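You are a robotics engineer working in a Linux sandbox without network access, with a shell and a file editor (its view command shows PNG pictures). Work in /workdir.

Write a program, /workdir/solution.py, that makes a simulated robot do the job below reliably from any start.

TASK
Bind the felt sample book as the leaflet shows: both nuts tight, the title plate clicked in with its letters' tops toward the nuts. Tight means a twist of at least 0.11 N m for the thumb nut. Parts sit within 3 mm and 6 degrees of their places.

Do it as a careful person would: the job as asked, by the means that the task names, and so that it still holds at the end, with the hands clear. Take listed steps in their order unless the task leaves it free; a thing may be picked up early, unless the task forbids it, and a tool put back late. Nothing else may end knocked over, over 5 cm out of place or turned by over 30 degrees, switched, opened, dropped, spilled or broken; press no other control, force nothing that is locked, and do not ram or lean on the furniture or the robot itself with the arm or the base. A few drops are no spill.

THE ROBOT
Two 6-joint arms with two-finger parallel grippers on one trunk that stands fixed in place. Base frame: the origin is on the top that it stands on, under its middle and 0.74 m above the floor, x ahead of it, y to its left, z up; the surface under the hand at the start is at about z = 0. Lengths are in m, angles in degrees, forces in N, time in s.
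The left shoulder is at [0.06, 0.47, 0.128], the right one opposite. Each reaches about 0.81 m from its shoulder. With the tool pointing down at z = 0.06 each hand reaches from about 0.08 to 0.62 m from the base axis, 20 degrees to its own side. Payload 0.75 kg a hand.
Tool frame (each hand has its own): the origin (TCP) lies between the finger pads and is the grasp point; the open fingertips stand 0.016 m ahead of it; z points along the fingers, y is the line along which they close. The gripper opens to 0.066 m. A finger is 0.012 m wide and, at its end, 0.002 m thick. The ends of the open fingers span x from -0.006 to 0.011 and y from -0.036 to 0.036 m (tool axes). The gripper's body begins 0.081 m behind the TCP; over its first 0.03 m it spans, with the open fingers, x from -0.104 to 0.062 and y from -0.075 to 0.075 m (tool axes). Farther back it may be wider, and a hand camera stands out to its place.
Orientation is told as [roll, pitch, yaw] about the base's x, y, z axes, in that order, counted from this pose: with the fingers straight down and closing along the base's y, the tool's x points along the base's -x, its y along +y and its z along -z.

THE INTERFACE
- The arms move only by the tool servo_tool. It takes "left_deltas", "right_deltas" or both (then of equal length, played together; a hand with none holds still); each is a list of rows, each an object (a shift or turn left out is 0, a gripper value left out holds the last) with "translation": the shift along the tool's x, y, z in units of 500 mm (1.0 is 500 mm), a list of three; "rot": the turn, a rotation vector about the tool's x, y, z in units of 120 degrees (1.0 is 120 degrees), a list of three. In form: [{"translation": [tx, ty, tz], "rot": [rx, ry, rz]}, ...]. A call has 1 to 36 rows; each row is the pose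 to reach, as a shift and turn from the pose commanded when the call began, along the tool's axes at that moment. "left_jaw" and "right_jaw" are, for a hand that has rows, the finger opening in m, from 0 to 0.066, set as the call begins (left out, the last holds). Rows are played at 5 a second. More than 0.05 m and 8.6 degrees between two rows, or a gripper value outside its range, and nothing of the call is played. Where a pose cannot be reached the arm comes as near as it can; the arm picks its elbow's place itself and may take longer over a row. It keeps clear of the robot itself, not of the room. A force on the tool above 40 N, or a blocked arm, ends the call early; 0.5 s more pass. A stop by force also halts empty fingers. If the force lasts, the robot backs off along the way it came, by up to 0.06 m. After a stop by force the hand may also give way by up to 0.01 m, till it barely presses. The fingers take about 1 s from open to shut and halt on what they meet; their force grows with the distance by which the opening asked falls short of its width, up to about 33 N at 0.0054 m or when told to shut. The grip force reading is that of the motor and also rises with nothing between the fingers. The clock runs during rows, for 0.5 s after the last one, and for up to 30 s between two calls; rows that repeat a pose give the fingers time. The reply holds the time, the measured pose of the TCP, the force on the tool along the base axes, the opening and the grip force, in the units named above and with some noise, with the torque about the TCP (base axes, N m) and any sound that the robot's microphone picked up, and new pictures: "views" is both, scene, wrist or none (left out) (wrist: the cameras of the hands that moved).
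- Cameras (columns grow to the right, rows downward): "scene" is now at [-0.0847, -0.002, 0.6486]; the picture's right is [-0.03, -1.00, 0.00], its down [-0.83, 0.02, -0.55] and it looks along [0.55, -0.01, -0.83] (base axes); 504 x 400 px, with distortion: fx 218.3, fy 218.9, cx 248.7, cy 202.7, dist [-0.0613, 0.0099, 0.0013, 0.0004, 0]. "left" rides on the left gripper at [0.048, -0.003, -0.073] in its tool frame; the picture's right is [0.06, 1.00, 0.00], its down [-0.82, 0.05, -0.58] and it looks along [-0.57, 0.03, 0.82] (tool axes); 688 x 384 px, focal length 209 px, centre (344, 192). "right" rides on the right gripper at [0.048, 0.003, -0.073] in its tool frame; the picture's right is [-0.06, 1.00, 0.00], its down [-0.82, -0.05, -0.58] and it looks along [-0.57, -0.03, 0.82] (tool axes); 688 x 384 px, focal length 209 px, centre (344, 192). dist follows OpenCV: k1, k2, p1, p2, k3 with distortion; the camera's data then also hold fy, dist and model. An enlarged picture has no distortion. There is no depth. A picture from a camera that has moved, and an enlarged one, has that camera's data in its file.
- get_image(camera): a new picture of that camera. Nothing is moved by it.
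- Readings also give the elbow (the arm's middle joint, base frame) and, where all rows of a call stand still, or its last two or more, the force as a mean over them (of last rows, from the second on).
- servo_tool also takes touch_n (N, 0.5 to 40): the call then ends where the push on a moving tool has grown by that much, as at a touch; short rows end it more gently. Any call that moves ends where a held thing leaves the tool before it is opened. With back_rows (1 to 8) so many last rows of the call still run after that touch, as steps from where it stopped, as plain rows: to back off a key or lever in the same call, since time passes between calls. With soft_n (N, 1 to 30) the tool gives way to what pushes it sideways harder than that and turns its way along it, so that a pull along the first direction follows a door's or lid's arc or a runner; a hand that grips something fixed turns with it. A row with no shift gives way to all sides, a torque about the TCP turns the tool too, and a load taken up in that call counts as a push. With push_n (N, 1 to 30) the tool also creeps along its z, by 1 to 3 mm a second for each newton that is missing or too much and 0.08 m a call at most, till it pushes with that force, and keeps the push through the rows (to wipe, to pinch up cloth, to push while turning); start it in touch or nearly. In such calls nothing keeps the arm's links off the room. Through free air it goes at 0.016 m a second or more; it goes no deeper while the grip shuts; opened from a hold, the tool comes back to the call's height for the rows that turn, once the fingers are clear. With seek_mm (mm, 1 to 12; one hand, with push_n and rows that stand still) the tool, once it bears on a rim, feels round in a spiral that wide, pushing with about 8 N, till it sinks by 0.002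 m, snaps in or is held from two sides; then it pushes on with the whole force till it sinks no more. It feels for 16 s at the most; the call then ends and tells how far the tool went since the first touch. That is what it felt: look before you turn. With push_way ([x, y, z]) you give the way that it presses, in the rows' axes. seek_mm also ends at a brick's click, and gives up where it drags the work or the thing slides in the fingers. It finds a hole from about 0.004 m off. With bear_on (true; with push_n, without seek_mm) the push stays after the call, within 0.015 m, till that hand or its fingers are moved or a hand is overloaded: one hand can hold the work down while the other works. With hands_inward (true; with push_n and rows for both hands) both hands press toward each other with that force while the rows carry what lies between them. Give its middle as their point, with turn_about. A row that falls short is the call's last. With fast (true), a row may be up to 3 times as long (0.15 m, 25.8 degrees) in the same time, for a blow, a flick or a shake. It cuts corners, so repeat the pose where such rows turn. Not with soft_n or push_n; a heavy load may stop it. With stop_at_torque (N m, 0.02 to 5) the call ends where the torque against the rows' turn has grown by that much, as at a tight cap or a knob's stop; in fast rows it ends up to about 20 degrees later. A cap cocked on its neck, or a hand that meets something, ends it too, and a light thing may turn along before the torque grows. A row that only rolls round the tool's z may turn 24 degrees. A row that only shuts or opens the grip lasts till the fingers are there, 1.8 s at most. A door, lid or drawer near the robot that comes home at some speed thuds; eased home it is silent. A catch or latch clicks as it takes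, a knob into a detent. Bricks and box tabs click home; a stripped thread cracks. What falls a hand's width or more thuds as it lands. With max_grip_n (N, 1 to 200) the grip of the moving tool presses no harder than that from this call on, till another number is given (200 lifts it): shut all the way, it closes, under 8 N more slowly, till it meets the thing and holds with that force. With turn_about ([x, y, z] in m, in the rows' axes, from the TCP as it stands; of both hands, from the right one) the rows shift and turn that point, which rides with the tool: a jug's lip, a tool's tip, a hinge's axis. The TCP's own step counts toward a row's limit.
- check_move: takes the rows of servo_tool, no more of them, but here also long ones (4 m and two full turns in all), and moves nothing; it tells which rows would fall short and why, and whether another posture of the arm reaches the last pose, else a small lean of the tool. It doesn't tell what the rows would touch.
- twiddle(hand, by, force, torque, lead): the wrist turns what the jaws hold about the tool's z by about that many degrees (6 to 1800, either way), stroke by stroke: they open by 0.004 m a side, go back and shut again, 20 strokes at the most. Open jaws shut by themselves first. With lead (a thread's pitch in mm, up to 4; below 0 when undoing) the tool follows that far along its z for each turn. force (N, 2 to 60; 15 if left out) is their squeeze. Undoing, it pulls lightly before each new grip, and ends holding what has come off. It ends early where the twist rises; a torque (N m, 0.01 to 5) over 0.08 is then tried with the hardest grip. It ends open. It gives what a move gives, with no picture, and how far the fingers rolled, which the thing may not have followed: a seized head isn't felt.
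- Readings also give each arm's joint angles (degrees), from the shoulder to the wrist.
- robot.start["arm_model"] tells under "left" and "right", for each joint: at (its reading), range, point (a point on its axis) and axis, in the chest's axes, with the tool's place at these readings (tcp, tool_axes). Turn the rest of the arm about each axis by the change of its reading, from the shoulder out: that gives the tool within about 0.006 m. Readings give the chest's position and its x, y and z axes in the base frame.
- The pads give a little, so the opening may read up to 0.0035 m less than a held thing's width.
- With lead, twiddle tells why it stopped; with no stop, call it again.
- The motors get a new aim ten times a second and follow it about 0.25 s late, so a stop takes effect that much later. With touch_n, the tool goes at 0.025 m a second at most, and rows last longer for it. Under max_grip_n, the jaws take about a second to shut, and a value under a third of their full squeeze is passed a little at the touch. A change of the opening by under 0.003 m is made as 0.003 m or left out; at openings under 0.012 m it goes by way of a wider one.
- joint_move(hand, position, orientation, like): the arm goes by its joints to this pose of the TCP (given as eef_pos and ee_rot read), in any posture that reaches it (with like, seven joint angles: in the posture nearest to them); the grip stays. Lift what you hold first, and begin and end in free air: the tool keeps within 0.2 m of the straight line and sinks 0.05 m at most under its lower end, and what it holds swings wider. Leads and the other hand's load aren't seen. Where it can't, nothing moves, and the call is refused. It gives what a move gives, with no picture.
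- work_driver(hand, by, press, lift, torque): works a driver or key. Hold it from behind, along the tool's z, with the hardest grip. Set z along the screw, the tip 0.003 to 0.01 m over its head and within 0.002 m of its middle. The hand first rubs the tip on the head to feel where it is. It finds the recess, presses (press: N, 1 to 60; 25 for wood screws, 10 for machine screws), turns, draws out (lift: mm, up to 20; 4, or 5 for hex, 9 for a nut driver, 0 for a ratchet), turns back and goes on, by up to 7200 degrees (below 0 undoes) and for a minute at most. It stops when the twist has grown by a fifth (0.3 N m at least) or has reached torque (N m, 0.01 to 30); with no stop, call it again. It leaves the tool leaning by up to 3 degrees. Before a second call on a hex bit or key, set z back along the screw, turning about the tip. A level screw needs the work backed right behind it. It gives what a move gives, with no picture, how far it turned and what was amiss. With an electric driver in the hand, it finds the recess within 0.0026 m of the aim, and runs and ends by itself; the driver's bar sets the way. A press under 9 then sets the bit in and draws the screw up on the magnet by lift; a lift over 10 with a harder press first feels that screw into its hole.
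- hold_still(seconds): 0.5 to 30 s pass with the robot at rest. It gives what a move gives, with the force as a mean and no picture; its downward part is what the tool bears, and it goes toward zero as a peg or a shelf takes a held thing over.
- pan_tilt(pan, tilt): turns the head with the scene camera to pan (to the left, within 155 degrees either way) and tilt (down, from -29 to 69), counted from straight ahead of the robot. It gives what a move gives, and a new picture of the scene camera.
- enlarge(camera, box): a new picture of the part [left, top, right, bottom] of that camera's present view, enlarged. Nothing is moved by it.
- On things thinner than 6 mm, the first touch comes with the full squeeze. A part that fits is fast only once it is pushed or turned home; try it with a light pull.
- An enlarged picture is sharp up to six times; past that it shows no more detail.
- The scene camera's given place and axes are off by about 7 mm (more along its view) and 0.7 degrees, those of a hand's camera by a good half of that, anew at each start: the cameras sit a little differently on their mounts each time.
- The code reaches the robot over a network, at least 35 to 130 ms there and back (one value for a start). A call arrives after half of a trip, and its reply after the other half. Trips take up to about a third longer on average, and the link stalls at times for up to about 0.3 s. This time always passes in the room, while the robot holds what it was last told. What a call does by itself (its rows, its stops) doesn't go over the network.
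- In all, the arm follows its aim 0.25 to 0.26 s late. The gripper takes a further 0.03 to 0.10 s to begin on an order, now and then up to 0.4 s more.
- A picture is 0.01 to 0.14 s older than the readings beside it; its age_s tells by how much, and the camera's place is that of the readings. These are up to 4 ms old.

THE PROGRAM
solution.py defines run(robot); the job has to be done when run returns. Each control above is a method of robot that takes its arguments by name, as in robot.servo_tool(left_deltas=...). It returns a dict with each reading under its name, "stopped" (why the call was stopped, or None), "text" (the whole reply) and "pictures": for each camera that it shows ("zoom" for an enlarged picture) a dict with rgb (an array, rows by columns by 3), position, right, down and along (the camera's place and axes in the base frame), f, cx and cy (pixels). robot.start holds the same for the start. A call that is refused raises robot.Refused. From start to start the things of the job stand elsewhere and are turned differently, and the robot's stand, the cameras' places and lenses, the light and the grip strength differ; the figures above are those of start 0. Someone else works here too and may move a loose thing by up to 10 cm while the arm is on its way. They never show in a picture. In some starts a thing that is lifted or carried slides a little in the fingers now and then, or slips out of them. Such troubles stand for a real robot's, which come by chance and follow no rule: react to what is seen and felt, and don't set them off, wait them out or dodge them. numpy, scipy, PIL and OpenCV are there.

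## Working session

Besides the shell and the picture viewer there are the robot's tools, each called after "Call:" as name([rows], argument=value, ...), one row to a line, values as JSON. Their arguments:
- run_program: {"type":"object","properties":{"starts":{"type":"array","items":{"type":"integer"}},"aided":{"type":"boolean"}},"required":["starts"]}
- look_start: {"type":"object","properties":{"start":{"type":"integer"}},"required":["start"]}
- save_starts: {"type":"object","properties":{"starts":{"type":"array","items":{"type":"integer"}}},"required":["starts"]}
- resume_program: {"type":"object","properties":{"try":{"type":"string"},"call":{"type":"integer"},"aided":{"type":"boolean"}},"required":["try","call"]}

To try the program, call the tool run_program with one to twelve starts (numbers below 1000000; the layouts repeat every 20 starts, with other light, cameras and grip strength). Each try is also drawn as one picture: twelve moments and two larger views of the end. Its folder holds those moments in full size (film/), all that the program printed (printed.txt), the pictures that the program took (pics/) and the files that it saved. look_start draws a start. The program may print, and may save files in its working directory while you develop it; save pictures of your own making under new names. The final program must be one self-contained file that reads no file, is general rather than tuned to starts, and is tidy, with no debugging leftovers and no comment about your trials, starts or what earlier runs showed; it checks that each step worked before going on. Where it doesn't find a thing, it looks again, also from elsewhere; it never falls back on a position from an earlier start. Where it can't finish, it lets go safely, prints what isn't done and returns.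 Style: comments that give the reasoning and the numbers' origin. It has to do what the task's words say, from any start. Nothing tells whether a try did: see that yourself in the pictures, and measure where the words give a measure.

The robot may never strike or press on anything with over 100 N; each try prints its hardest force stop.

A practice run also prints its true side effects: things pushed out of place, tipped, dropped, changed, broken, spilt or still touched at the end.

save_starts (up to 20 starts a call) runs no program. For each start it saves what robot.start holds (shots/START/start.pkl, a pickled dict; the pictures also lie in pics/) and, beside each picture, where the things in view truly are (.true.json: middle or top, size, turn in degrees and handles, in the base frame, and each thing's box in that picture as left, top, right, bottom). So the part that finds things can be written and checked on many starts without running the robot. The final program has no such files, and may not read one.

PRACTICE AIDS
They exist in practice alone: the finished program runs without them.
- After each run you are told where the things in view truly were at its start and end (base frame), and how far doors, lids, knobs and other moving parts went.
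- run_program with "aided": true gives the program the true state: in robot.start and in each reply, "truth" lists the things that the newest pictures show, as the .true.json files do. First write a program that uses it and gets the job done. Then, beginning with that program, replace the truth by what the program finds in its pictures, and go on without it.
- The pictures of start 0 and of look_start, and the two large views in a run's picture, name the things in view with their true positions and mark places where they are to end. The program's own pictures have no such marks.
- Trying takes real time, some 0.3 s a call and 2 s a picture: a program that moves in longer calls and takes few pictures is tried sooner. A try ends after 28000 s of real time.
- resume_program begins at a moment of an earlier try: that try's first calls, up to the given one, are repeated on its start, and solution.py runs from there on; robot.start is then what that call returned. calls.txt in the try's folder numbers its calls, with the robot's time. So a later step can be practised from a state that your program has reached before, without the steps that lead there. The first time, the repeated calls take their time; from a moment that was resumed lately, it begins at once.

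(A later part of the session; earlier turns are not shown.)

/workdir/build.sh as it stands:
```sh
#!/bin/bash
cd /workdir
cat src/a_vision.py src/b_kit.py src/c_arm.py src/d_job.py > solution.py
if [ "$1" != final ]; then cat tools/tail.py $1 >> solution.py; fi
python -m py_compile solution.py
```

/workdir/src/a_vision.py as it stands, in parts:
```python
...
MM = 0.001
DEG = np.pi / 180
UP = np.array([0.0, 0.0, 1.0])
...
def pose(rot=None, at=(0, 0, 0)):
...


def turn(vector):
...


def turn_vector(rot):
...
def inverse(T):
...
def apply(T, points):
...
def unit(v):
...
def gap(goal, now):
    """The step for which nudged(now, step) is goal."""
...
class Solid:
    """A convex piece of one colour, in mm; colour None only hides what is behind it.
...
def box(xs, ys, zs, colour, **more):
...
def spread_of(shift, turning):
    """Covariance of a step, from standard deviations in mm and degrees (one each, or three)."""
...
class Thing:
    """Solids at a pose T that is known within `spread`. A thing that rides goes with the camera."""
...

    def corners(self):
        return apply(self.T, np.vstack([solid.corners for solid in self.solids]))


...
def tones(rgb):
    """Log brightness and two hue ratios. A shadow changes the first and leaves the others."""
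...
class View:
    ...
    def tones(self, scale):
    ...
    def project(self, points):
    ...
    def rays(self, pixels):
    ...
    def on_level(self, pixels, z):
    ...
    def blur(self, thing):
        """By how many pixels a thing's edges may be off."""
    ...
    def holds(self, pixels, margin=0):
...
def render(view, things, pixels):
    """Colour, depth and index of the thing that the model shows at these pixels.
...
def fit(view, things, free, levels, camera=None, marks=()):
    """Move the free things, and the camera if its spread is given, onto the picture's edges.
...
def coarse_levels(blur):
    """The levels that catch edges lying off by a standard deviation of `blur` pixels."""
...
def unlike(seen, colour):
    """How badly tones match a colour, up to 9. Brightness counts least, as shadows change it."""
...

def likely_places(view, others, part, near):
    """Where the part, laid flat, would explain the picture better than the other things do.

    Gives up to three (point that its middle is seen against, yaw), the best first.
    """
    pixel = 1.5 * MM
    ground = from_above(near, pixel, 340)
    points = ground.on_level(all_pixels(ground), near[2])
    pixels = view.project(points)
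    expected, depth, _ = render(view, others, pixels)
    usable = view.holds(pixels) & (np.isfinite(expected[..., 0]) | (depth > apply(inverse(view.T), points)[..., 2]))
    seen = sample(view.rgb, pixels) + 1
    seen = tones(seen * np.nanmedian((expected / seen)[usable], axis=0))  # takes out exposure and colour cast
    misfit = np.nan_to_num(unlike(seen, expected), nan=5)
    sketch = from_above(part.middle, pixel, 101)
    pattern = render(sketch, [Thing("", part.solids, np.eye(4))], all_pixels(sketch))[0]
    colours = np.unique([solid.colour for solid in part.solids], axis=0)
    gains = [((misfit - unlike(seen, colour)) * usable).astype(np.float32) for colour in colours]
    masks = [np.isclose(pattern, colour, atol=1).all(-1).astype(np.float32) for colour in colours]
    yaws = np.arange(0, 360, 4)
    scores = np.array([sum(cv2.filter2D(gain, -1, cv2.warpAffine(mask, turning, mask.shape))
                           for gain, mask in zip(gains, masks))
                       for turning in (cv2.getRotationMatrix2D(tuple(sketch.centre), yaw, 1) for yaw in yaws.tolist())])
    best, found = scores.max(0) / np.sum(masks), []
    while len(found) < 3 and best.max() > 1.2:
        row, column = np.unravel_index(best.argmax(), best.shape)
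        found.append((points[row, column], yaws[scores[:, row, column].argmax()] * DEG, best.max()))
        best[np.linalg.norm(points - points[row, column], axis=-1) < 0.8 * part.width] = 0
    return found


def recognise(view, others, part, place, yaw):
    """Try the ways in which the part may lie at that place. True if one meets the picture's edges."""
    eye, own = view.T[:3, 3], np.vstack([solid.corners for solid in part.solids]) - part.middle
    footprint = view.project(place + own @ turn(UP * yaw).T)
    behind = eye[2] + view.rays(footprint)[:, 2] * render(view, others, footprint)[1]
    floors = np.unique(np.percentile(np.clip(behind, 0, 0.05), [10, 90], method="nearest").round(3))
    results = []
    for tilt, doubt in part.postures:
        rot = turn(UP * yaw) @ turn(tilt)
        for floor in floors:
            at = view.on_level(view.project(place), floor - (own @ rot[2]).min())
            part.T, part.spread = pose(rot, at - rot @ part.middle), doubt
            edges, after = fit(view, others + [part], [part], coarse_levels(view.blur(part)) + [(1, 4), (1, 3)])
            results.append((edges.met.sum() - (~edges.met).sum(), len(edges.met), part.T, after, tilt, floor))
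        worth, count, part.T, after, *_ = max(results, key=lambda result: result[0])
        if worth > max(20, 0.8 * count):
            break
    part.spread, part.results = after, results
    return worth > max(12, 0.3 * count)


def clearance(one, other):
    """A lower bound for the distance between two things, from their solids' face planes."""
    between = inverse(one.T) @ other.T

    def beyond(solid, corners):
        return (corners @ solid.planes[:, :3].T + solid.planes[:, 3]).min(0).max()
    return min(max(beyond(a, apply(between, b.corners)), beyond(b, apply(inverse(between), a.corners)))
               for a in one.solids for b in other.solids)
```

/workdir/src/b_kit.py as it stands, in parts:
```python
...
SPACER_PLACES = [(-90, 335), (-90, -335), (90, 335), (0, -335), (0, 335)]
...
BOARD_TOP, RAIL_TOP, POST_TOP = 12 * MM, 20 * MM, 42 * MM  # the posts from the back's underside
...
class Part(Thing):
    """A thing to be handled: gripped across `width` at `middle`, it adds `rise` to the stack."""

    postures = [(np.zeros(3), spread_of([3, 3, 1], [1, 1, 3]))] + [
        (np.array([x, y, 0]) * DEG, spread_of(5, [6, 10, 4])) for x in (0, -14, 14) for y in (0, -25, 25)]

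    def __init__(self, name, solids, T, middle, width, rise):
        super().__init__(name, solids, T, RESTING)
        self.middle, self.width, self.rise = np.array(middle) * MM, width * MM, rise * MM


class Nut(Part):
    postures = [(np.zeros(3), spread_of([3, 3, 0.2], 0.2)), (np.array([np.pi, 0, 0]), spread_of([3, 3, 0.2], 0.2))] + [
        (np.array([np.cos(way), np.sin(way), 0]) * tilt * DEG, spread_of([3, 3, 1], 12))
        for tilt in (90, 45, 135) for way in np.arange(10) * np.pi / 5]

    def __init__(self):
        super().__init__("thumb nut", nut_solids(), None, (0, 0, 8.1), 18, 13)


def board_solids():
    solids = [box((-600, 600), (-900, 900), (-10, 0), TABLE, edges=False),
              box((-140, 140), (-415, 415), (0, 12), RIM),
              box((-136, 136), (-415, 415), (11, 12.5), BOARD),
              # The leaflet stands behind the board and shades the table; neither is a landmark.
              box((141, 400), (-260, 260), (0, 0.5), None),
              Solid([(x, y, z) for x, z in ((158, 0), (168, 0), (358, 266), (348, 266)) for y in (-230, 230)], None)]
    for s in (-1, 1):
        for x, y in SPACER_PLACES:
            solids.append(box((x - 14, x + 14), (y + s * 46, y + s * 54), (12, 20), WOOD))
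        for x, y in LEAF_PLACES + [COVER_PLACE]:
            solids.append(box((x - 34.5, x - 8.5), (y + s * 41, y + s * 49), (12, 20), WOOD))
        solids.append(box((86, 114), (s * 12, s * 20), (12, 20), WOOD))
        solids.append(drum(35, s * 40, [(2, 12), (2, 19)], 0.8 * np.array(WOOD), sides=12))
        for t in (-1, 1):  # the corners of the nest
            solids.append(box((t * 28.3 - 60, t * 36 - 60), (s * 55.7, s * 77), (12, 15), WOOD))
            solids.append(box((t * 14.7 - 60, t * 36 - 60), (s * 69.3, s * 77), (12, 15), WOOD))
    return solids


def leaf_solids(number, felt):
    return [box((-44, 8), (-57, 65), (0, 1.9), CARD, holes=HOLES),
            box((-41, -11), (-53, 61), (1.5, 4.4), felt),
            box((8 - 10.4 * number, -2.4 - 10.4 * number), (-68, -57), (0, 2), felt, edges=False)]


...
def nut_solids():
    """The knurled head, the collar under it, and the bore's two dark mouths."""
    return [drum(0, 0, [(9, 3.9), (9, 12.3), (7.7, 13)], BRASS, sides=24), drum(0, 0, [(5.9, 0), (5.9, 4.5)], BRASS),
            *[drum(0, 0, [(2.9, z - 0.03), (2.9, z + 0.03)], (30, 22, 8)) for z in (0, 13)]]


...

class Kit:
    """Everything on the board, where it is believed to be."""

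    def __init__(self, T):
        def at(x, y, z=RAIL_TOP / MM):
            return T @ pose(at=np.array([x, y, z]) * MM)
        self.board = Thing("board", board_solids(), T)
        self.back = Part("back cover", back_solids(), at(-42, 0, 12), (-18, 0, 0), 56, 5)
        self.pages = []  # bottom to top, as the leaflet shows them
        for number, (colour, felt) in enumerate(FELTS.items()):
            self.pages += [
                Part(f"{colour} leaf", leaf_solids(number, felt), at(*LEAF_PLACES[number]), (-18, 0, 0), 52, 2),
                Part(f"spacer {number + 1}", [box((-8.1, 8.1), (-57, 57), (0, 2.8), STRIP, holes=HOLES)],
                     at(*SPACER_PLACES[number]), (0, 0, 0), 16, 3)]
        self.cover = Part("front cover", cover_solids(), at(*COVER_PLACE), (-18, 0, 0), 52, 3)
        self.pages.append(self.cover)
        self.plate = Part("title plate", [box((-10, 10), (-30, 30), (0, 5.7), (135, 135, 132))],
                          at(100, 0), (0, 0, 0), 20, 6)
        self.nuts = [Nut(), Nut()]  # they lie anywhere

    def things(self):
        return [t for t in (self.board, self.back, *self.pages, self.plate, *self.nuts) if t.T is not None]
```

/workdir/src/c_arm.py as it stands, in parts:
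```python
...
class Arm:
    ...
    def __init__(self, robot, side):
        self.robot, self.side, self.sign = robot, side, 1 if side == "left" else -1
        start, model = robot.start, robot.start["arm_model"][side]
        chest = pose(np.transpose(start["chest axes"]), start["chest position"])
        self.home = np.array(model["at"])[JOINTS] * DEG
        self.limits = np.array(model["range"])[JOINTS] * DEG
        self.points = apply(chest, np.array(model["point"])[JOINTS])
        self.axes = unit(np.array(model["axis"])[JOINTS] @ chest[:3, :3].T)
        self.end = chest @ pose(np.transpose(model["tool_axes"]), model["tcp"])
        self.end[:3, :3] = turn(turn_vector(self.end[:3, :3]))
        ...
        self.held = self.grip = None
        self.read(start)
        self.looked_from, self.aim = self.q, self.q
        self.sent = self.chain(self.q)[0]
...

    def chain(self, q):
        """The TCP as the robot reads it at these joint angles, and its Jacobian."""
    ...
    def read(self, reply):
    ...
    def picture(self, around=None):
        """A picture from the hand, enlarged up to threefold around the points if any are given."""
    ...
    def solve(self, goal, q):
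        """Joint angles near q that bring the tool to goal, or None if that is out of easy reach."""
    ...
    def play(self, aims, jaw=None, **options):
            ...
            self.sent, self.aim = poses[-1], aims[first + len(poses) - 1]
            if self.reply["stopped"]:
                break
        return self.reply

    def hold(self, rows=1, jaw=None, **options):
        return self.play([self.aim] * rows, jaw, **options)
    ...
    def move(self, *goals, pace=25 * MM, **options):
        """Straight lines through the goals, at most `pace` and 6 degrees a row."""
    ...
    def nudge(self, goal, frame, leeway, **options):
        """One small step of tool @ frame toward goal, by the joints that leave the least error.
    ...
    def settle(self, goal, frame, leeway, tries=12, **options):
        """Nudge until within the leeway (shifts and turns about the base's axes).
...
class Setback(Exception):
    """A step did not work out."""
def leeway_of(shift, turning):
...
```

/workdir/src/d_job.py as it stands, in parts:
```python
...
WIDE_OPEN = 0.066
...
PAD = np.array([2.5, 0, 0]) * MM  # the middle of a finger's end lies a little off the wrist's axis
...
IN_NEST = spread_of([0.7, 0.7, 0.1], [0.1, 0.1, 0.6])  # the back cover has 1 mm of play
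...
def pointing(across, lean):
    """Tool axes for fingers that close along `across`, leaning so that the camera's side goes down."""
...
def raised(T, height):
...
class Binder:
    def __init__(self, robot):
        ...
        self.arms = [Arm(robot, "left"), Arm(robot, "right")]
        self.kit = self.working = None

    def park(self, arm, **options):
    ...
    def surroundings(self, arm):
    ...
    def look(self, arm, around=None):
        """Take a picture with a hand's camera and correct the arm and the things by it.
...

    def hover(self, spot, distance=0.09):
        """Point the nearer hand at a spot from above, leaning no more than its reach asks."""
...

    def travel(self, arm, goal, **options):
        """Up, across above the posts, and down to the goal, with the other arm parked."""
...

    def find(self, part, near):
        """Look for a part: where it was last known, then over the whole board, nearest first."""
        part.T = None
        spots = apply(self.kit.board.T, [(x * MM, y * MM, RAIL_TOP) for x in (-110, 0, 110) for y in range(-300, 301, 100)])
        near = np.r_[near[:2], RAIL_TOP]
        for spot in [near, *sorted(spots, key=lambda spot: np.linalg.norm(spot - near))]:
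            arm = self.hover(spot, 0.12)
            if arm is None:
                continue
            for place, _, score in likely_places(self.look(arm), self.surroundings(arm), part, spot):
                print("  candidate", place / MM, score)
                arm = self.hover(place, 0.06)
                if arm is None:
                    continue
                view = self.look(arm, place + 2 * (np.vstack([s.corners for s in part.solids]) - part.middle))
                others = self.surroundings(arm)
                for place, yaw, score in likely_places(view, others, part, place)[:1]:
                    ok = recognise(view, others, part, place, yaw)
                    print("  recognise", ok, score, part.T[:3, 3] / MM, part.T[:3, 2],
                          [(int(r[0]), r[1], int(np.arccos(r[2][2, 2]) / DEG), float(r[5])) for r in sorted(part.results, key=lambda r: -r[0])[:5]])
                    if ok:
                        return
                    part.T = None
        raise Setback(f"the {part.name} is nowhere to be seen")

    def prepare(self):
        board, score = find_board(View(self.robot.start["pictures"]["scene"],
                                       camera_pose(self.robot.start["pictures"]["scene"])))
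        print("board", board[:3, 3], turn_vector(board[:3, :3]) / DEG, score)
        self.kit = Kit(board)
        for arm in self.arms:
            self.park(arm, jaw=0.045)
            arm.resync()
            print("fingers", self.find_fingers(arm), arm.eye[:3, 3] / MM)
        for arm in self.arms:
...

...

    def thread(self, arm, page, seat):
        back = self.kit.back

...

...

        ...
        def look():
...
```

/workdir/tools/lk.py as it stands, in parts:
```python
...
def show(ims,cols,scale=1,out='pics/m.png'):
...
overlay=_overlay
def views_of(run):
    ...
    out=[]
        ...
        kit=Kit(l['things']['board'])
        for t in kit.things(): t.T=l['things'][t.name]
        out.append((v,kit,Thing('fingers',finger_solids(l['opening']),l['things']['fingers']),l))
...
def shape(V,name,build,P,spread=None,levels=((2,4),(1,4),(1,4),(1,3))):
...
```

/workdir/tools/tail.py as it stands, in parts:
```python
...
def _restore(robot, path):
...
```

View /workdir/pics/m.png

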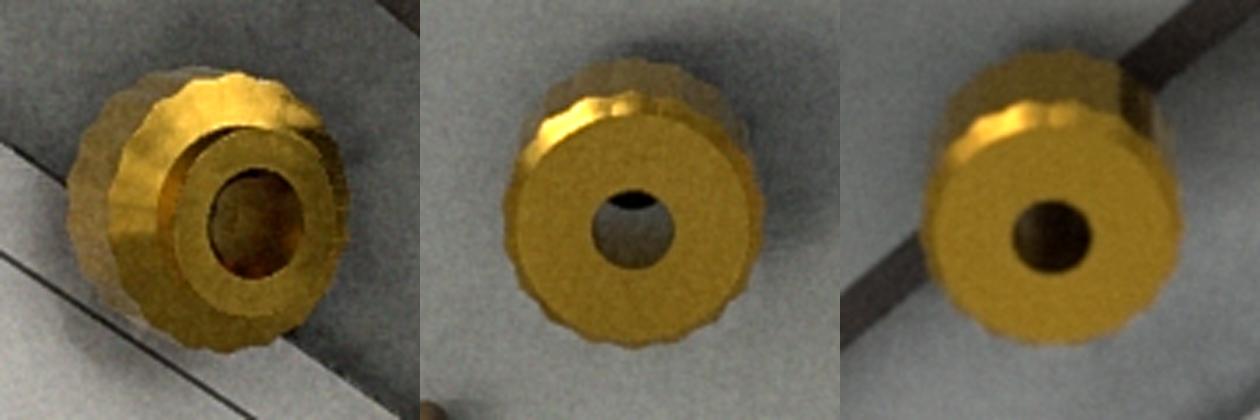

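```bash
cd /workdir; python - <<'E'
p='src/b_kit.py'; s=open(p).read()
a=s.index("              # The leaflet stands behind"); b=s.index("    for s in (-1, 1):\n        for x, y in SPACER_PLACES")
s=s[:a]+'''              box((141, 400), (-260, 260), (0, 0.5), 0.6 * np.array(TABLE), edges=False)]  # in the leaflet's shade
'''+s[b:]
s=s.replace('''def leaf_solids(number, felt):''','''def leaflet_solids():
    return [Solid([(x, y, z) for x, z in ((162, 0), (172, 0), (358, 266), (348, 266)) for y in (-230, 230)],
                  TABLE, edges=False)]


def leaf_solids(number, felt):''')
s=s.replace('''        self.back = Part(''','''        self.leaflet = Thing("leaflet", leaflet_solids(), T)
        self.back = Part(''')
s=s.replace("(self.board, self.back,","(self.board, self.leaflet, self.back,")
s=s.replace("[(9, 3.9), (9, 12.3), (7.7, 13)]","[(5.9, 3), (8.9, 4.4), (8.9, 12.2), (7.7, 13)]")
open(p,'w').write(s)
p='tools/lk.py'; s=open(p).read()
s=s.replace("for t in kit.things(): t.T=l['things'][t.name]","for t in kit.things(): t.T=l['things'].get(t.name,t.T)")
open(p,'w').write(s)
E
cat > /tmp/q.py <<'E'
import sys,time; sys.path.insert(0,'tools')
from lk import *
ims=[]
for run,ii,near in (('019_start10',[5],(.399,.098,.02)),('019_start10',[8],(.518,-.008,.02)),('019_start4',[5],(.334,.045,.02)),('019_start4',[7,9],(.476,.065,.02))):
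    V=views_of(run)
    for i in ii:
        v,kit,fg,l=V[i]; others=kit.things()+[fg]; n=Nut(); t=time.time()
        (place,yaw,sc),*_=likely_places(v,others,n,np.array(near)); t1=time.time()
        ok=recognise(v,others,n,place,yaw)
        print(ok,round(sc,1),n.T[:3,3]/MM,n.T[:3,2],[(int(r[0]), r[1], int(np.arccos(r[2][2, 2]) / DEG), float(r[5])) for r in sorted(n.results, key=lambda r: -r[0])[:6]],t1-t,time.time()-t1)
        E,_=fit(v,others+[n],[n],[(1,3)]); o=overlay(v,E,S=3); c=(v.project(place)*3).astype(int); ims.append(o[c[1]-160:c[1]+160,c[0]-160:c[0]+160])
show(ims,5)
E
python /tmp/q.py
```

```text
True 6.3 [398.    98.3   13.09] [ 0. -0.  1.] [(40, 64, 0, 0.013), (12, 64, 45, 0.013), (9, 59, 46, 0.013), (7, 67, 133, 0.013), (5, 61, 77, 0.013), (5, 65, 133, 0.013)] 1.0953009128570557 2.403681993484497
True 6.6 [529.65 -12.81   5.84] [-0.65  0.04  0.76] [(21, 65, 40, 0.001), (21, 65, 37, 0.001), (20, 66, 140, 0.001), (18, 70, 133, 0.001), (13, 61, 144, 0.008), (7, 65, 139, 0.008)] 1.1803481578826904 4.9421446323394775
True 6.2 [334.06  46.27  13.07] [-0. -0.  1.] [(38, 66, 0, 0.013), (20, 64, 159, 0.013), (9, 59, 78, 0.013), (3, 61, 179, 0.013), (1, 61, 83, 0.013), (0, 56, 79, 0.013)] 1.0308144092559814 2.3238558769226074
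True 7.8 [475.46  64.99  12.91] [-0. -0.  1.] [(37, 63, 0, 0.013), (12, 28, 106, 0.001), (12, 64, 42, 0.013), (9, 63, 108, 0.013), (9, 65, 42, 0.013), (8, 40, 71, 0.001)] 1.0715293884277344 4.736210823059082
True 7.8 [475.79  64.89  12.  ] [-0.  0.  1.] [(38, 62, 0, 0.012), (14, 30, 107, 0.001), (10, 42, 42, 0.001), (10, 40, 38, 0.001), (9, 45, 69, 0.001), (9, 45, 33, 0.001)] 1.094510555267334 5.206999063491821
```

View /workdir/pics/m.png

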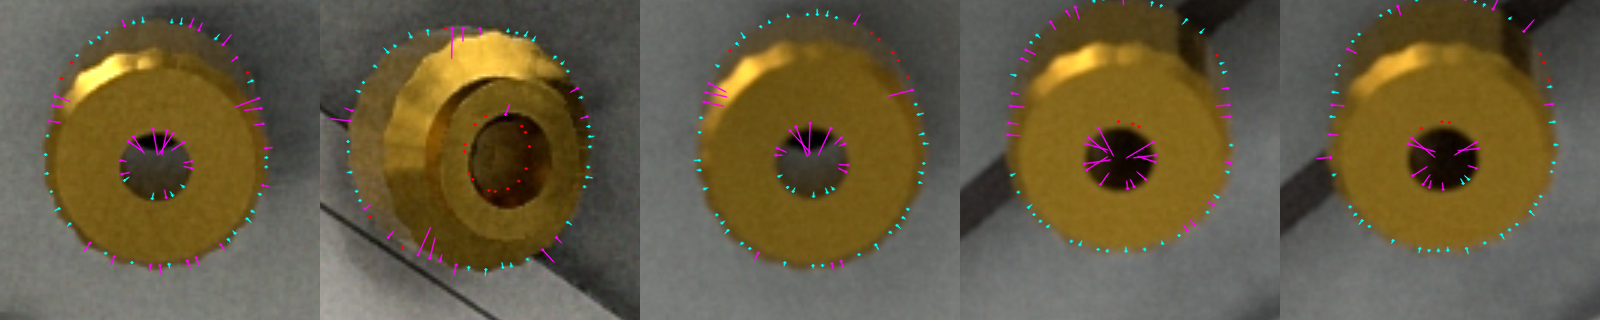

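```bash
cd /workdir; python - <<'E'
p='src/a_vision.py'; s=open(p).read()
a=s.index("def recognise("); b=s.index("def clearance(")
s=s[:a]+'''def ways_to_lie(view, others, part, place, yaw):
    """The poses in which the part could rest where it is seen, each as (worth, pose, spread)."""
    own = part.shape() - part.middle
    footprint = view.project(place + own @ turn(UP * yaw).T)
    behind = view.T[2, 3] + view.rays(footprint)[:, 2] * render(view, others, footprint)[1]
    floors = np.unique(np.percentile(np.clip(behind, 0, 0.05), [10, 90], method="nearest").round(3))
    ways = []
    for tilt, spread in part.postures:
        rot = turn(UP * yaw) @ turn(tilt)
        for floor in floors:
            at = view.on_level(view.project(place), floor - (own @ rot[2]).min())
            ways.append((0, pose(rot, at - rot @ part.middle), spread))
    return ways


def weigh(view, others, part, ways):
    """Fit each way to a picture. Edges that are met add to its worth and missed ones take from it."""
    weighed = []
    for worth, T, spread in ways:
        trial = Thing(part.name, part.solids, T, spread)
        edges, after = fit(view, others + [trial], [trial], coarse_levels(view.blur(trial)) + [(1.5, 3), (1, 3)])
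        # The next picture's camera is itself some millimetres off.
        weighed.append((worth + 2 * edges.met.sum() - len(edges.met), trial.T,
                        np.diag(np.minimum(np.diag(spread), np.diag(after + spread_of(2, 3))))))
    weighed.sort(key=lambda way: -way[0])
    return [way for way in weighed if way[0] > weighed[0][0] - 25]


'''+s[b:]
s=s.replace('''    def corners(self):
        return apply(self.T, np.vstack([solid.corners for solid in self.solids]))
''','''    def shape(self):
        return np.vstack([solid.corners for solid in self.solids])

    def corners(self):
        return apply(self.T, self.shape())
''')
s=s.replace("def likely_places(view, others, part, near):","def likely_places(view, others, part, near, allowed):")
s=s.replace("    usable = view.holds(pixels) & (np.isfinite(expected[..., 0]) | (depth > apply(inverse(view.T), points)[..., 2]))\n","    usable = view.holds(pixels) & np.isfinite(expected[..., 0]) & allowed(points)\n")
s=s.replace("expected, depth, _ = render(view, others, pixels)\n    usable","expected = render(view, others, pixels)[0]\n    usable")
s=s.replace("    seen = tones(seen * np.nanmedian((expected / seen)[usable], axis=0))","    if not usable.any():\n        return []\n    seen = tones(seen * np.median((expected / seen)[usable], axis=0))")
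s=s.replace("misfit = np.nan_to_num(unlike(seen, expected), nan=5)","misfit = np.nan_to_num(unlike(seen, expected))")
s=s.replace("    yaws = np.arange(0, 360, 4)\n","    yaws = np.arange(0, 360, part.yaw_step)\n")
s=s.replace("best, found = scores.max(0) / np.sum(masks), []","best, found = scores.max(0) / np.sum(masks) * allowed(points), []")
open(p,'w').write(s)

p='src/b_kit.py'; s=open(p).read()
s=s.replace("    postures = [(np.zeros(3), spread_of([3, 3, 1]","    yaw_step = 4\n    postures = [(np.zeros(3), spread_of([3, 3, 1]").replace("class Nut(Part):\n","class Nut(Part):\n    yaw_step = 360\n")
s=s.replace("[(2.9, z - 0.03), (2.9, z + 0.03)]","[(2.7, z - 0.03), (2.7, z + 0.03)]")
s=s.replace('''class Kit:''','''def hand_solids(narrow, wide):
    """The room that the hand takes while its fingers go between two openings, with 1.5 mm to spare."""
    solids = [box((-104, 62), (-75, 75), (-127, -97), None), box((-45, 45), (-45, 45), (-230, -127), None),
              box((28, 67), (-25, 25), (-110, -76), None)]  # body, wrist and camera
    for s in (-1, 1):
        def level(z, xs, thickness):
            return [(x, s * y, z) for x in xs for y in (narrow / MM / 2, wide / MM / 2 + thickness)]
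        solids += [Solid(level(0, (-4, 9), 3) + level(-20, (-11.5, 13), 12), None),
                   Solid(level(-20, (-11.5, 13), 12) + level(-85, (-38, 27), 43), None)]
    return solids


class Kit:''')
s+='''
    def within(self, points):
        """The space where parts are sought: the board and the table around it, up to the leaflet."""
        local = apply(inverse(self.board.T), points)
        return (local[..., 0] > -0.26) & (local[..., 0] < 0.172) & (np.abs(local[..., 1]) < 0.5)
'''
open(p,'w').write(s)

p='src/c_arm.py'; s=open(p).read()
s=s.replace('''            if self.reply["stopped"]:
                break
        return self.reply
''','''            if self.reply["stopped"]:
                self.sent, self.aim = self.chain(self.q)[0], self.q  # a stop leaves the command where the arm is
                break
        return self.reply
''')
open(p,'w').write(s)

p='src/d_job.py'; s=open(p).read()
a=s.index("    def hover(self"); b=s.index("    def travel(")
s=s[:a]+'''    def can_be(self, arm, tool, part=None, jaw=WIDE_OPEN):
        """Whether the arm reaches this pose, with the hand clear of everything but the part it is after."""
        if arm.solve(tool, arm.easy) is None:
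            return False
        hand = Thing("hand", hand_solids(part.width if part else 0, jaw), tool)
        return all(clearance(hand, thing) > 0 for thing in self.kit.things() if thing is not part)

    def hover(self, spot, height, back=0.0, swing=0.0):
        """Bring the nearer hand's camera to face a spot from above, or slantwise from `back` before it."""
        arm = min(self.arms, key=lambda arm: np.linalg.norm(spot - arm.points[0]))
        across = turn(UP * swing) @ unit(np.cross(UP, spot - arm.points[0]))
        for lean in range(0, 50, 10):
            rot = pointing(across, lean * DEG)
            tool = pose(rot, spot - height * rot[:, 2] - back * np.cross(across, UP))
            if self.can_be(arm, tool):
                self.travel(arm, tool, jaw=WIDE_OPEN)
                return arm
        return None

'''+s[b:]
a=s.index("    def find(self"); b=s.index("    def prepare(")
s=s[:a]+'''    def find(self, part, near):
        """Look for a part: where it was last known, then over the whole board, nearest first."""
        part.T = None
        spots = apply(self.kit.board.T, [(x * MM, y * MM, RAIL_TOP) for x in (-110, 0, 110) for y in range(-300, 301, 100)])
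        near = np.r_[near[:2], RAIL_TOP]
        for spot in [near, *sorted(spots, key=lambda spot: np.linalg.norm(spot - near))]:
            arm = self.hover(spot, 0.12)
            if arm:
                for place, _, score in likely_places(self.look(arm), self.surroundings(arm), part, spot, self.kit.within):
                    print("  candidate", place / MM, score)
                    if self.recognise(part, place):
                        return
        raise Setback(f"the {part.name} is nowhere to be seen")

    def recognise(self, part, place):
        """Look closely at a likely place, and from the side too, until one way of lying is left."""
        ways, around = [], place + 2 * (part.shape() - part.middle)
        for back, swing in ((0, 0), (0.13, 0), (0.13, 50), (0.13, -50)):
            arm = self.hover(place, 0.06, back, swing * DEG)
            if arm is None:
                continue
            view, others = self.look(arm, around), self.surroundings(arm)
            if not ways:
                for place, yaw, _ in likely_places(view, others, part, place, self.kit.within)[:1]:
                    ways = ways_to_lie(view, others, part, place, yaw)
            ways = weigh(view, others, part, ways)
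            print("  ways", [(int(w), int(np.arccos(T[2, 2]) / DEG)) for w, T, _ in ways[:8]], ways and ways[0][1][:3, 3] / MM)
            if all(T[:3, 2] @ ways[0][1][:3, 2] > np.cos(15 * DEG) for _, T, _ in ways):
                break
        if ways and ways[0][0] > 12:
            _, part.T, part.spread = ways[0]
        return part.T is not None

'''+s[b:]
s=s.replace("        self.kit = self.working = None\n","        self.kit = self.working = None\n")
s=s.replace('''    def thread(self, arm, page, seat):''','''    def nut_grips(self, arm, T, leans):
        """Tool poses that close on a nut's head, square to its axis, with the least lean first."""
        middle, axis = apply(T, self.kit.nuts[0].middle), T[:3, 2]
        if abs(axis[2]) > np.cos(10 * DEG):
            handy = unit(np.cross(UP, middle - arm.points[0]))
            acrosses = [turn(UP * swing * DEG) @ handy for swing in sorted(range(-180, 180, 20), key=abs)]
        else:
            acrosses = [sign * unit(np.cross(UP, axis)) for sign in (1, -1)]
        for lean in leans:
            for across in acrosses:
                rot = pointing(across, lean * DEG)
                # An upright grip is for screwing: it keeps the nut on the wrist's axis.
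                yield lean, pose(rot, middle + 3.5 * MM * rot[:, 2] - (rot @ PAD if lean else 0))

    def thread(self, arm, page, seat):''')
open(p,'w').write(s)
p='src/c_arm.py'; s=open(p).read()
s=s.replace("self.looked_from, self.aim = self.q, self.q","self.looked_from = self.aim = self.easy = self.q")
open(p,'w').write(s)
E
cat > /tmp/old.py <<'E'
def _old(robot, path):
    b = _restore(robot, path)
    k = Kit(b.kit.board.T)
    for t in k.things():
        for o in [b.kit.back, *b.kit.pages, b.kit.plate]:
            if o.name == t.name: t.T, t.spread = o.T, o.spread
    for p in k.pages[:-1]: p.spread = None
    b.kit = k
    for a in b.arms: a.easy = np.array([52,17,68,0,95,52]) * DEG * [a.sign*0+1,1,1,1,1,1]
    return b
E
cat /tmp/old.py > /tmp/x3.py; cat >> /tmp/x3.py <<'E'
def _run(robot):
    b = _old(robot, "/workdir/runs/016_start0/state0295.pkl")
    L, R = b.arms; b.working = R
    k = b.kit
    for n in k.nuts: b.find(n, apply(k.board.T, [0.06, 0, 0]))
    for attempt in range(3):
        opts = [(n, t) for n in k.nuts for _, t in b.nut_grips(L, n.T, [0]) if b.can_be(L, t, n, 0.03)]
        nut, tool = opts[0]; grip = inverse(nut.T) @ tool
        b.travel(L, raised(tool, 0.02), jaw=0.03)
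        if nut in b.look(L).found: break
        b.find(nut, nut.T[:3, 3])
    print(L.settle(nut.T @ grip, np.eye(4), leeway_of([0.8, 0.8, 1], [0.7, 0.7, 5])), gap(nut.T @ grip, L.tool()) / leeway_of(1, 1))
    L.hold(1, jaw=0)
    print("shut", L.opening, inverse(nut.T) @ L.tool()[:, 3] / MM)
    L.held, L.grip, nut.rides = nut, inverse(L.tool()) @ nut.T, True
    spin = turn(turn_vector(pointing(np.array([1.,0,0]),0) @ inverse(L.grip)[:3,:3].T) * UP)
    tip = lambda h, aside=0: pose(spin, apply(k.back.T, (aside, 0.04, POST_TOP + h)))
    b.travel(L, tip(0.012, 0.0) @ inverse(L.grip))
    k.back.spread = IN_NEST
    was = L.grip
    b.look(L); print("grip", gap(L.grip, was) / leeway_of(1, 1), L.grip[:3, 3] / MM)
    b.look(L, np.vstack([nut.corners(), tip(-0.012)[:3, 3]]))
    print("grip", gap(L.grip, was) / leeway_of(1, 1), L.grip[:3, 3] / MM)
    def show(what): print(what, gap(L.tool() @ L.grip, tip(0))[:5] / leeway_of(1, 1)[:5], L.reply["left_force"], L.reply["left_torque"], L.opening)
    L.move(tip(0.004) @ inverse(L.grip), pace=4*MM)
    L.settle(tip(0.002), L.grip, leeway_of([0.4, 0.4, 1.2], [0.7, 0.7, 30]), tries=25); show("aligned")
    L.nudge(tip(-0.005), L.grip, leeway_of([0.4, 0.4, 2], [2, 2, 30]), touching=True); show("down")
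    b.look(L, np.vstack([nut.corners(), tip(-0.012)[:3, 3]])); show("seen")
    b.checkpoint("on tip")
    for i in range(3):
        r = robot.twiddle(hand="left", by=360, force=15, lead=1.0); L.read(r)
        print(r["text"].split("clock")[0], r["text"].split("head pan")[1], r["clock"], r["left_joint angles"], [a for a in r if not a.startswith(("left", "right", "chest"))]); show("twiddled")
        L.picture(np.vstack([nut.corners(), tip(-0.012)[:3, 3]]))
E
./build.sh /tmp/x3.py
```

```text
(no output)
```

Call:
resume_program(try="016_start0", call=295)

```text
start 0: the program ran to its end; ended at 458 s after 35 calls; force stops 0; side effects: felt nut is still touched; picture: runs/020_start0/film.png
truly, at the start (base frame, m): green sample leaf middle [0.275, 0.164, 0.022], turned -90.0 degrees; spacer strip middle [0.275, 0.325, 0.022], turned -90.0 degrees; blue sample leaf middle [0.455, -0.186, 0.022], turned -90.0 degrees; spacer strip middle [0.365, 0.325, 0.022], turned -90.0 degrees; red sample leaf middle [0.455, 0.164, 0.022], turned -90.0 degrees; spacer strip middle [0.455, 0.325, 0.022], turned -90.0 degrees; yellow sample leaf middle [0.275, -0.186, 0.022], turned -90.0 degrees; spacer strip middle [0.275, -0.345, 0.022], turned -90.0 degrees; pink sample leaf middle [0.365, 0.164, 0.022], turned -90.0 degrees; spacer strip middle [0.365, -0.345, 0.022], turned -90.0 degrees; front cover middle [0.365, -0.181, 0.023], turned -90.0 degrees; thumb nut middle [0.43, 0.059, 0.019], turned 75.0 degrees; thumb nut middle [0.388, 0.02, 0.019], turned -176.0 degrees; title plate middle [0.465, -0.01, 0.023], turned -90.0 degrees; back cover middle [0.305, -0.01, 0.033], turned -90.0 degrees; sample book kit board middle [0.365, -0.01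, 0.01], turned -90.0 degrees
truly, at the end (base frame, m): green sample leaf middle [0.305, -0.011, 0.02], turned -90.0 degrees; blue sample leaf middle [0.305, -0.012, 0.024], turned -90.0 degrees; red sample leaf middle [0.305, -0.011, 0.029], turned -90.0 degrees; yellow sample leaf middle [0.306, -0.011, 0.034], turned -90.0 degrees; pink sample leaf middle [0.306, -0.011, 0.039], turned -90.0 degrees; front cover middle [0.307, -0.005, 0.044], turned -90.0 degrees; thumb nut middle [0.324, 0.03, 0.056], turned 48.0 degrees; thumb nut middle [0.388, 0.02, 0.019], turned -176.0 degrees; title plate middle [0.465, -0.01, 0.023], turned -90.0 degrees; back cover middle [0.306, -0.01, 0.033], turned -90.0 degrees; sample book kit board middle [0.365, -0.01, 0.01], turned -90.0 degrees; leaflet middle [0.625, -0.039, 0.133], turned -90.0 degrees
  look 0 call 297 right blur 1.6 met 0.92 of 323 back cover:2/19
  candidate [394.73  10.68  20.  ] 6.792857
  look 1 call 300 left blur 4.6 met 0.93 of 14 back cover:0/0
  ways [(47, 0), (31, 0)] [436.31  47.15  13.11]
  look 2 call 303 right blur 0.7 met 0.92 of 339 back cover:0/17 thumb nut:11/11
  candidate [394.73  10.68  20.  ] 6.7494755
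  look 3 call 306 left blur 3.6 met 0.82 of 78 back cover:0/0 thumb nut:54/64
  ways [(49, 0), (42, 0)] [393.85   9.42  13.1 ]
  look 4 call 308 left blur 1.3 met 0.97 of 273 back cover:11/11 thumb nut:25/26 thumb nut:22/25
True [ 0.11 -0.49 -0.25  0.11  0.6  -2.62]
shut 0.0157 [  -0.36    0.37    4.91 1000.  ]
  look 5 call 314 left blur 1.4 met 0.99 of 342 back cover:13/13 thumb nut:17/20 thumb nut:18/18
grip [-0.55 -0.2  -0.1   0.11  0.65 -0.03] [-1.02 -0.22  4.82]
  look 6 call 315 left blur 1.3 met 0.82 of 260 back cover:0/0 thumb nut:36/66 thumb nut:51/67
grip [-0.54 -0.17 -0.08 -0.09  0.64 -0.09] [-1.01 -0.19  4.84]
aligned [ 0.19  0.31  1.66 -0.03  0.51] [-0.2, -0.9, -1.1] [-0.05, -0.02, 0.0] 0.0157
down [ 0.38  0.07 -2.86  0.25  0.58] [-2.5, 4.0, -2.2] [-0.05, 0.01, 0.01] 0.0157
  look 7 call 330 left blur 3.7 met 0.67 of 205 back cover:0/1 thumb nut:37/69 thumb nut:0/0
seen [-0.44  1.45 -3.2   1.17  0.55] [-2.5, 4.0, -2.2] [-0.05, 0.01, 0.01] 0.0157
Traceback (most recent call last):
  File "solution.py", line 1200, in run
    _run(_Logged(robot))
    ~~~~^^^^^^^^^^^^^^^^
  File "solution.py", line 1243, in _run
    b.checkpoint("on tip")
    ~~~~~~~~~~~~^^^^^^^^^^
  File "solution.py", line 1177, in _checkpoint
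    P(open(f"state{len(_LOG):04d}.pkl", "wb")).dump(state)
    ~~~~~~~~~~~~~~~~~~~~~~~~~~~~~~~~~~~~~~~~~~~~~~~^^^^^^^
_pickle.PicklingError: Can't pickle <class '<run_path>.Nut'>: import of module '<run_path>' failed

real 49 cpu 16
```

```bash
cd /workdir && ls -la . src tools runs && cat build.sh && wc -l src/*.py tools/*.py
```

```text
.:
total 104
drwxr-xr-x  9 agent agent  4096 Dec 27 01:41 .
drwxr-xr-x 22 root  root   4096 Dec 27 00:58 ..
drwxr-xr-x  2 agent agent  4096 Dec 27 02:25 __pycache__
-rwxr-xr-x  1 agent agent   197 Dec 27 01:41 build.sh
drwxr-xr-x  2 agent agent  4096 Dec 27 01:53 pics
drwxr-xr-x 24 agent agent  4096 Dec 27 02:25 runs
drwxr-xr-x 22 agent agent  4096 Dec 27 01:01 shots
-rw-r--r--  1 agent agent 63036 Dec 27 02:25 solution.py
drwxr-xr-x  2 agent agent  4096 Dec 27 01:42 src
drwxr-xr-x  3 agent agent  4096 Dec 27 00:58 start0
drwxr-xr-x  2 agent agent  4096 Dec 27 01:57 tools

runs:
total 96
drwxr-xr-x 24 agent agent 4096 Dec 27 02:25 .
drwxr-xr-x  9 agent agent 4096 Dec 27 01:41 ..
drwxr-xr-x  4 agent agent 4096 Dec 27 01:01 002_start0
drwxr-xr-x  4 agent agent 4096 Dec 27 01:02 003_start0
drwxr-xr-x  4 agent agent 4096 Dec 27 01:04 004_start0
drwxr-xr-x  4 agent agent 4096 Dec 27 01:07 005_start10
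drwxr-xr-x  4 agent agent 4096 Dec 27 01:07 005_start4
drwxr-xr-x  4 agent agent 4096 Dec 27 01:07 005_start9
drwxr-xr-x  4 agent agent 4096 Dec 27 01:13 006_start0
drwxr-xr-x  4 agent agent 4096 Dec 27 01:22 007_start0
drwxr-xr-x  4 agent agent 4096 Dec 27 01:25 008_start0
drwxr-xr-x  4 agent agent 4096 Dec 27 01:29 009_start0
drwxr-xr-x  4 agent agent 4096 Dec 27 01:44 010_start0
drwxr-xr-x  4 agent agent 4096 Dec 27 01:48 011_start0
drwxr-xr-x  4 agent agent 4096 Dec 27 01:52 012_start0
drwxr-xr-x  4 agent agent 4096 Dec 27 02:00 013_start0
drwxr-xr-x  4 agent agent 4096 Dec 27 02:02 014_start0
drwxr-xr-x  4 agent agent 4096 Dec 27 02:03 015_start0
drwxr-xr-x  4 agent agent 4096 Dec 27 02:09 016_start0
drwxr-xr-x  4 agent agent 4096 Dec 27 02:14 017_start0
drwxr-xr-x  4 agent agent 4096 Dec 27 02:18 018_start0
drwxr-xr-x  4 agent agent 4096 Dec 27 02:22 019_start10
drwxr-xr-x  4 agent agent 4096 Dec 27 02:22 019_start4
drwxr-xr-x  4 agent agent 4096 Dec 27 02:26 020_start0

src:
total 72
drwxr-xr-x 2 agent agent  4096 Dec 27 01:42 .
drwxr-xr-x 9 agent agent  4096 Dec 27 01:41 ..
-rw-r--r-- 1 agent agent 22960 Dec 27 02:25 a_vision.py
-rw-r--r-- 1 agent agent  7189 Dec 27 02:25 b_kit.py
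-rw-r--r-- 1 agent agent 12637 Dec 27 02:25 c_arm.py
-rw-r--r-- 1 agent agent 14328 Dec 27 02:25 d_job.py

tools:
total 128
drwxr-xr-x 2 agent agent  4096 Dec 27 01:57 .
drwxr-xr-x 9 agent agent  4096 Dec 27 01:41 ..
-rw-r--r-- 1 agent agent  1808 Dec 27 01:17 P.json
-rw-r--r-- 1 agent agent 13916 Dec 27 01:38 a_vision_old.py
-rw-r--r-- 1 agent agent  4385 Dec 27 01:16 ba.py
-rw-r--r-- 1 agent agent  1670 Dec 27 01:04 dev.py
-rw-r--r-- 1 agent agent  3086 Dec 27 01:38 fing.py
-rw-r--r-- 1 agent agent  5385 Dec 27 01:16 geom0.py
-rw-r--r-- 1 agent agent  1166 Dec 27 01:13 kin0.py
-rw-r--r-- 1 agent agent  3047 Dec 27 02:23 lk.py
-rw-r--r-- 1 agent agent   650 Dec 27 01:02 mont.py
-rw-r--r-- 1 agent agent  1287 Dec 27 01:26 plot.py
-rw-r--r-- 1 agent agent   418 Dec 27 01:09 rect.py
-rw-r--r-- 1 agent agent   849 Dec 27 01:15 t1.py
-rw-r--r-- 1 agent agent   682 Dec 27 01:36 t10.py
-rw-r--r-- 1 agent agent   466 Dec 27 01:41 t11.py
-rw-r--r-- 1 agent agent  2480 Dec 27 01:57 t12.py
-rw-r--r-- 1 agent agent   673 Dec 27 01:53 t13.py
-rw-r--r-- 1 agent agent   635 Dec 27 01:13 t2.py
-rw-r--r-- 1 agent agent  1386 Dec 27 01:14 t3.py
-rw-r--r-- 1 agent agent   628 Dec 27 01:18 t4.py
-rw-r--r-- 1 agent agent  1020 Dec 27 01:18 t5.py
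-rw-r--r-- 1 agent agent   450 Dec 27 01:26 t6.py
-rw-r--r-- 1 agent agent   568 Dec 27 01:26 t7.py
-rw-r--r-- 1 agent agent   553 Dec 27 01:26 t8.py
-rw-r--r-- 1 agent agent   319 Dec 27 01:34 t9.py
-rw-r--r-- 1 agent agent  3378 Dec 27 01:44 tail.py
#!/bin/bash
cd /workdir
cat src/a_vision.py src/b_kit.py src/c_arm.py src/d_job.py > solution.py
if [ "$1" != final ]; then cat tools/tail.py $1 >> solution.py; fi
python -m py_compile solution.py
   483 src/a_vision.py
   139 src/b_kit.py
   236 src/c_arm.py
   281 src/d_job.py
   301 tools/a_vision_old.py
    81 tools/ba.py
    30 tools/dev.py
    57 tools/fing.py
    79 tools/geom0.py
    27 tools/kin0.py
    47 tools/lk.py
    15 tools/mont.py
    19 tools/plot.py
     8 tools/rect.py
    19 tools/t1.py
    13 tools/t10.py
     8 tools/t11.py
    34 tools/t12.py
    15 tools/t13.py
    15 tools/t2.py
    29 tools/t3.py
    12 tools/t4.py
    22 tools/t5.py
    13 tools/t6.py
    14 tools/t7.py
    11 tools/t8.py
     7 tools/t9.py
    65 tools/tail.py
  2080 total
```

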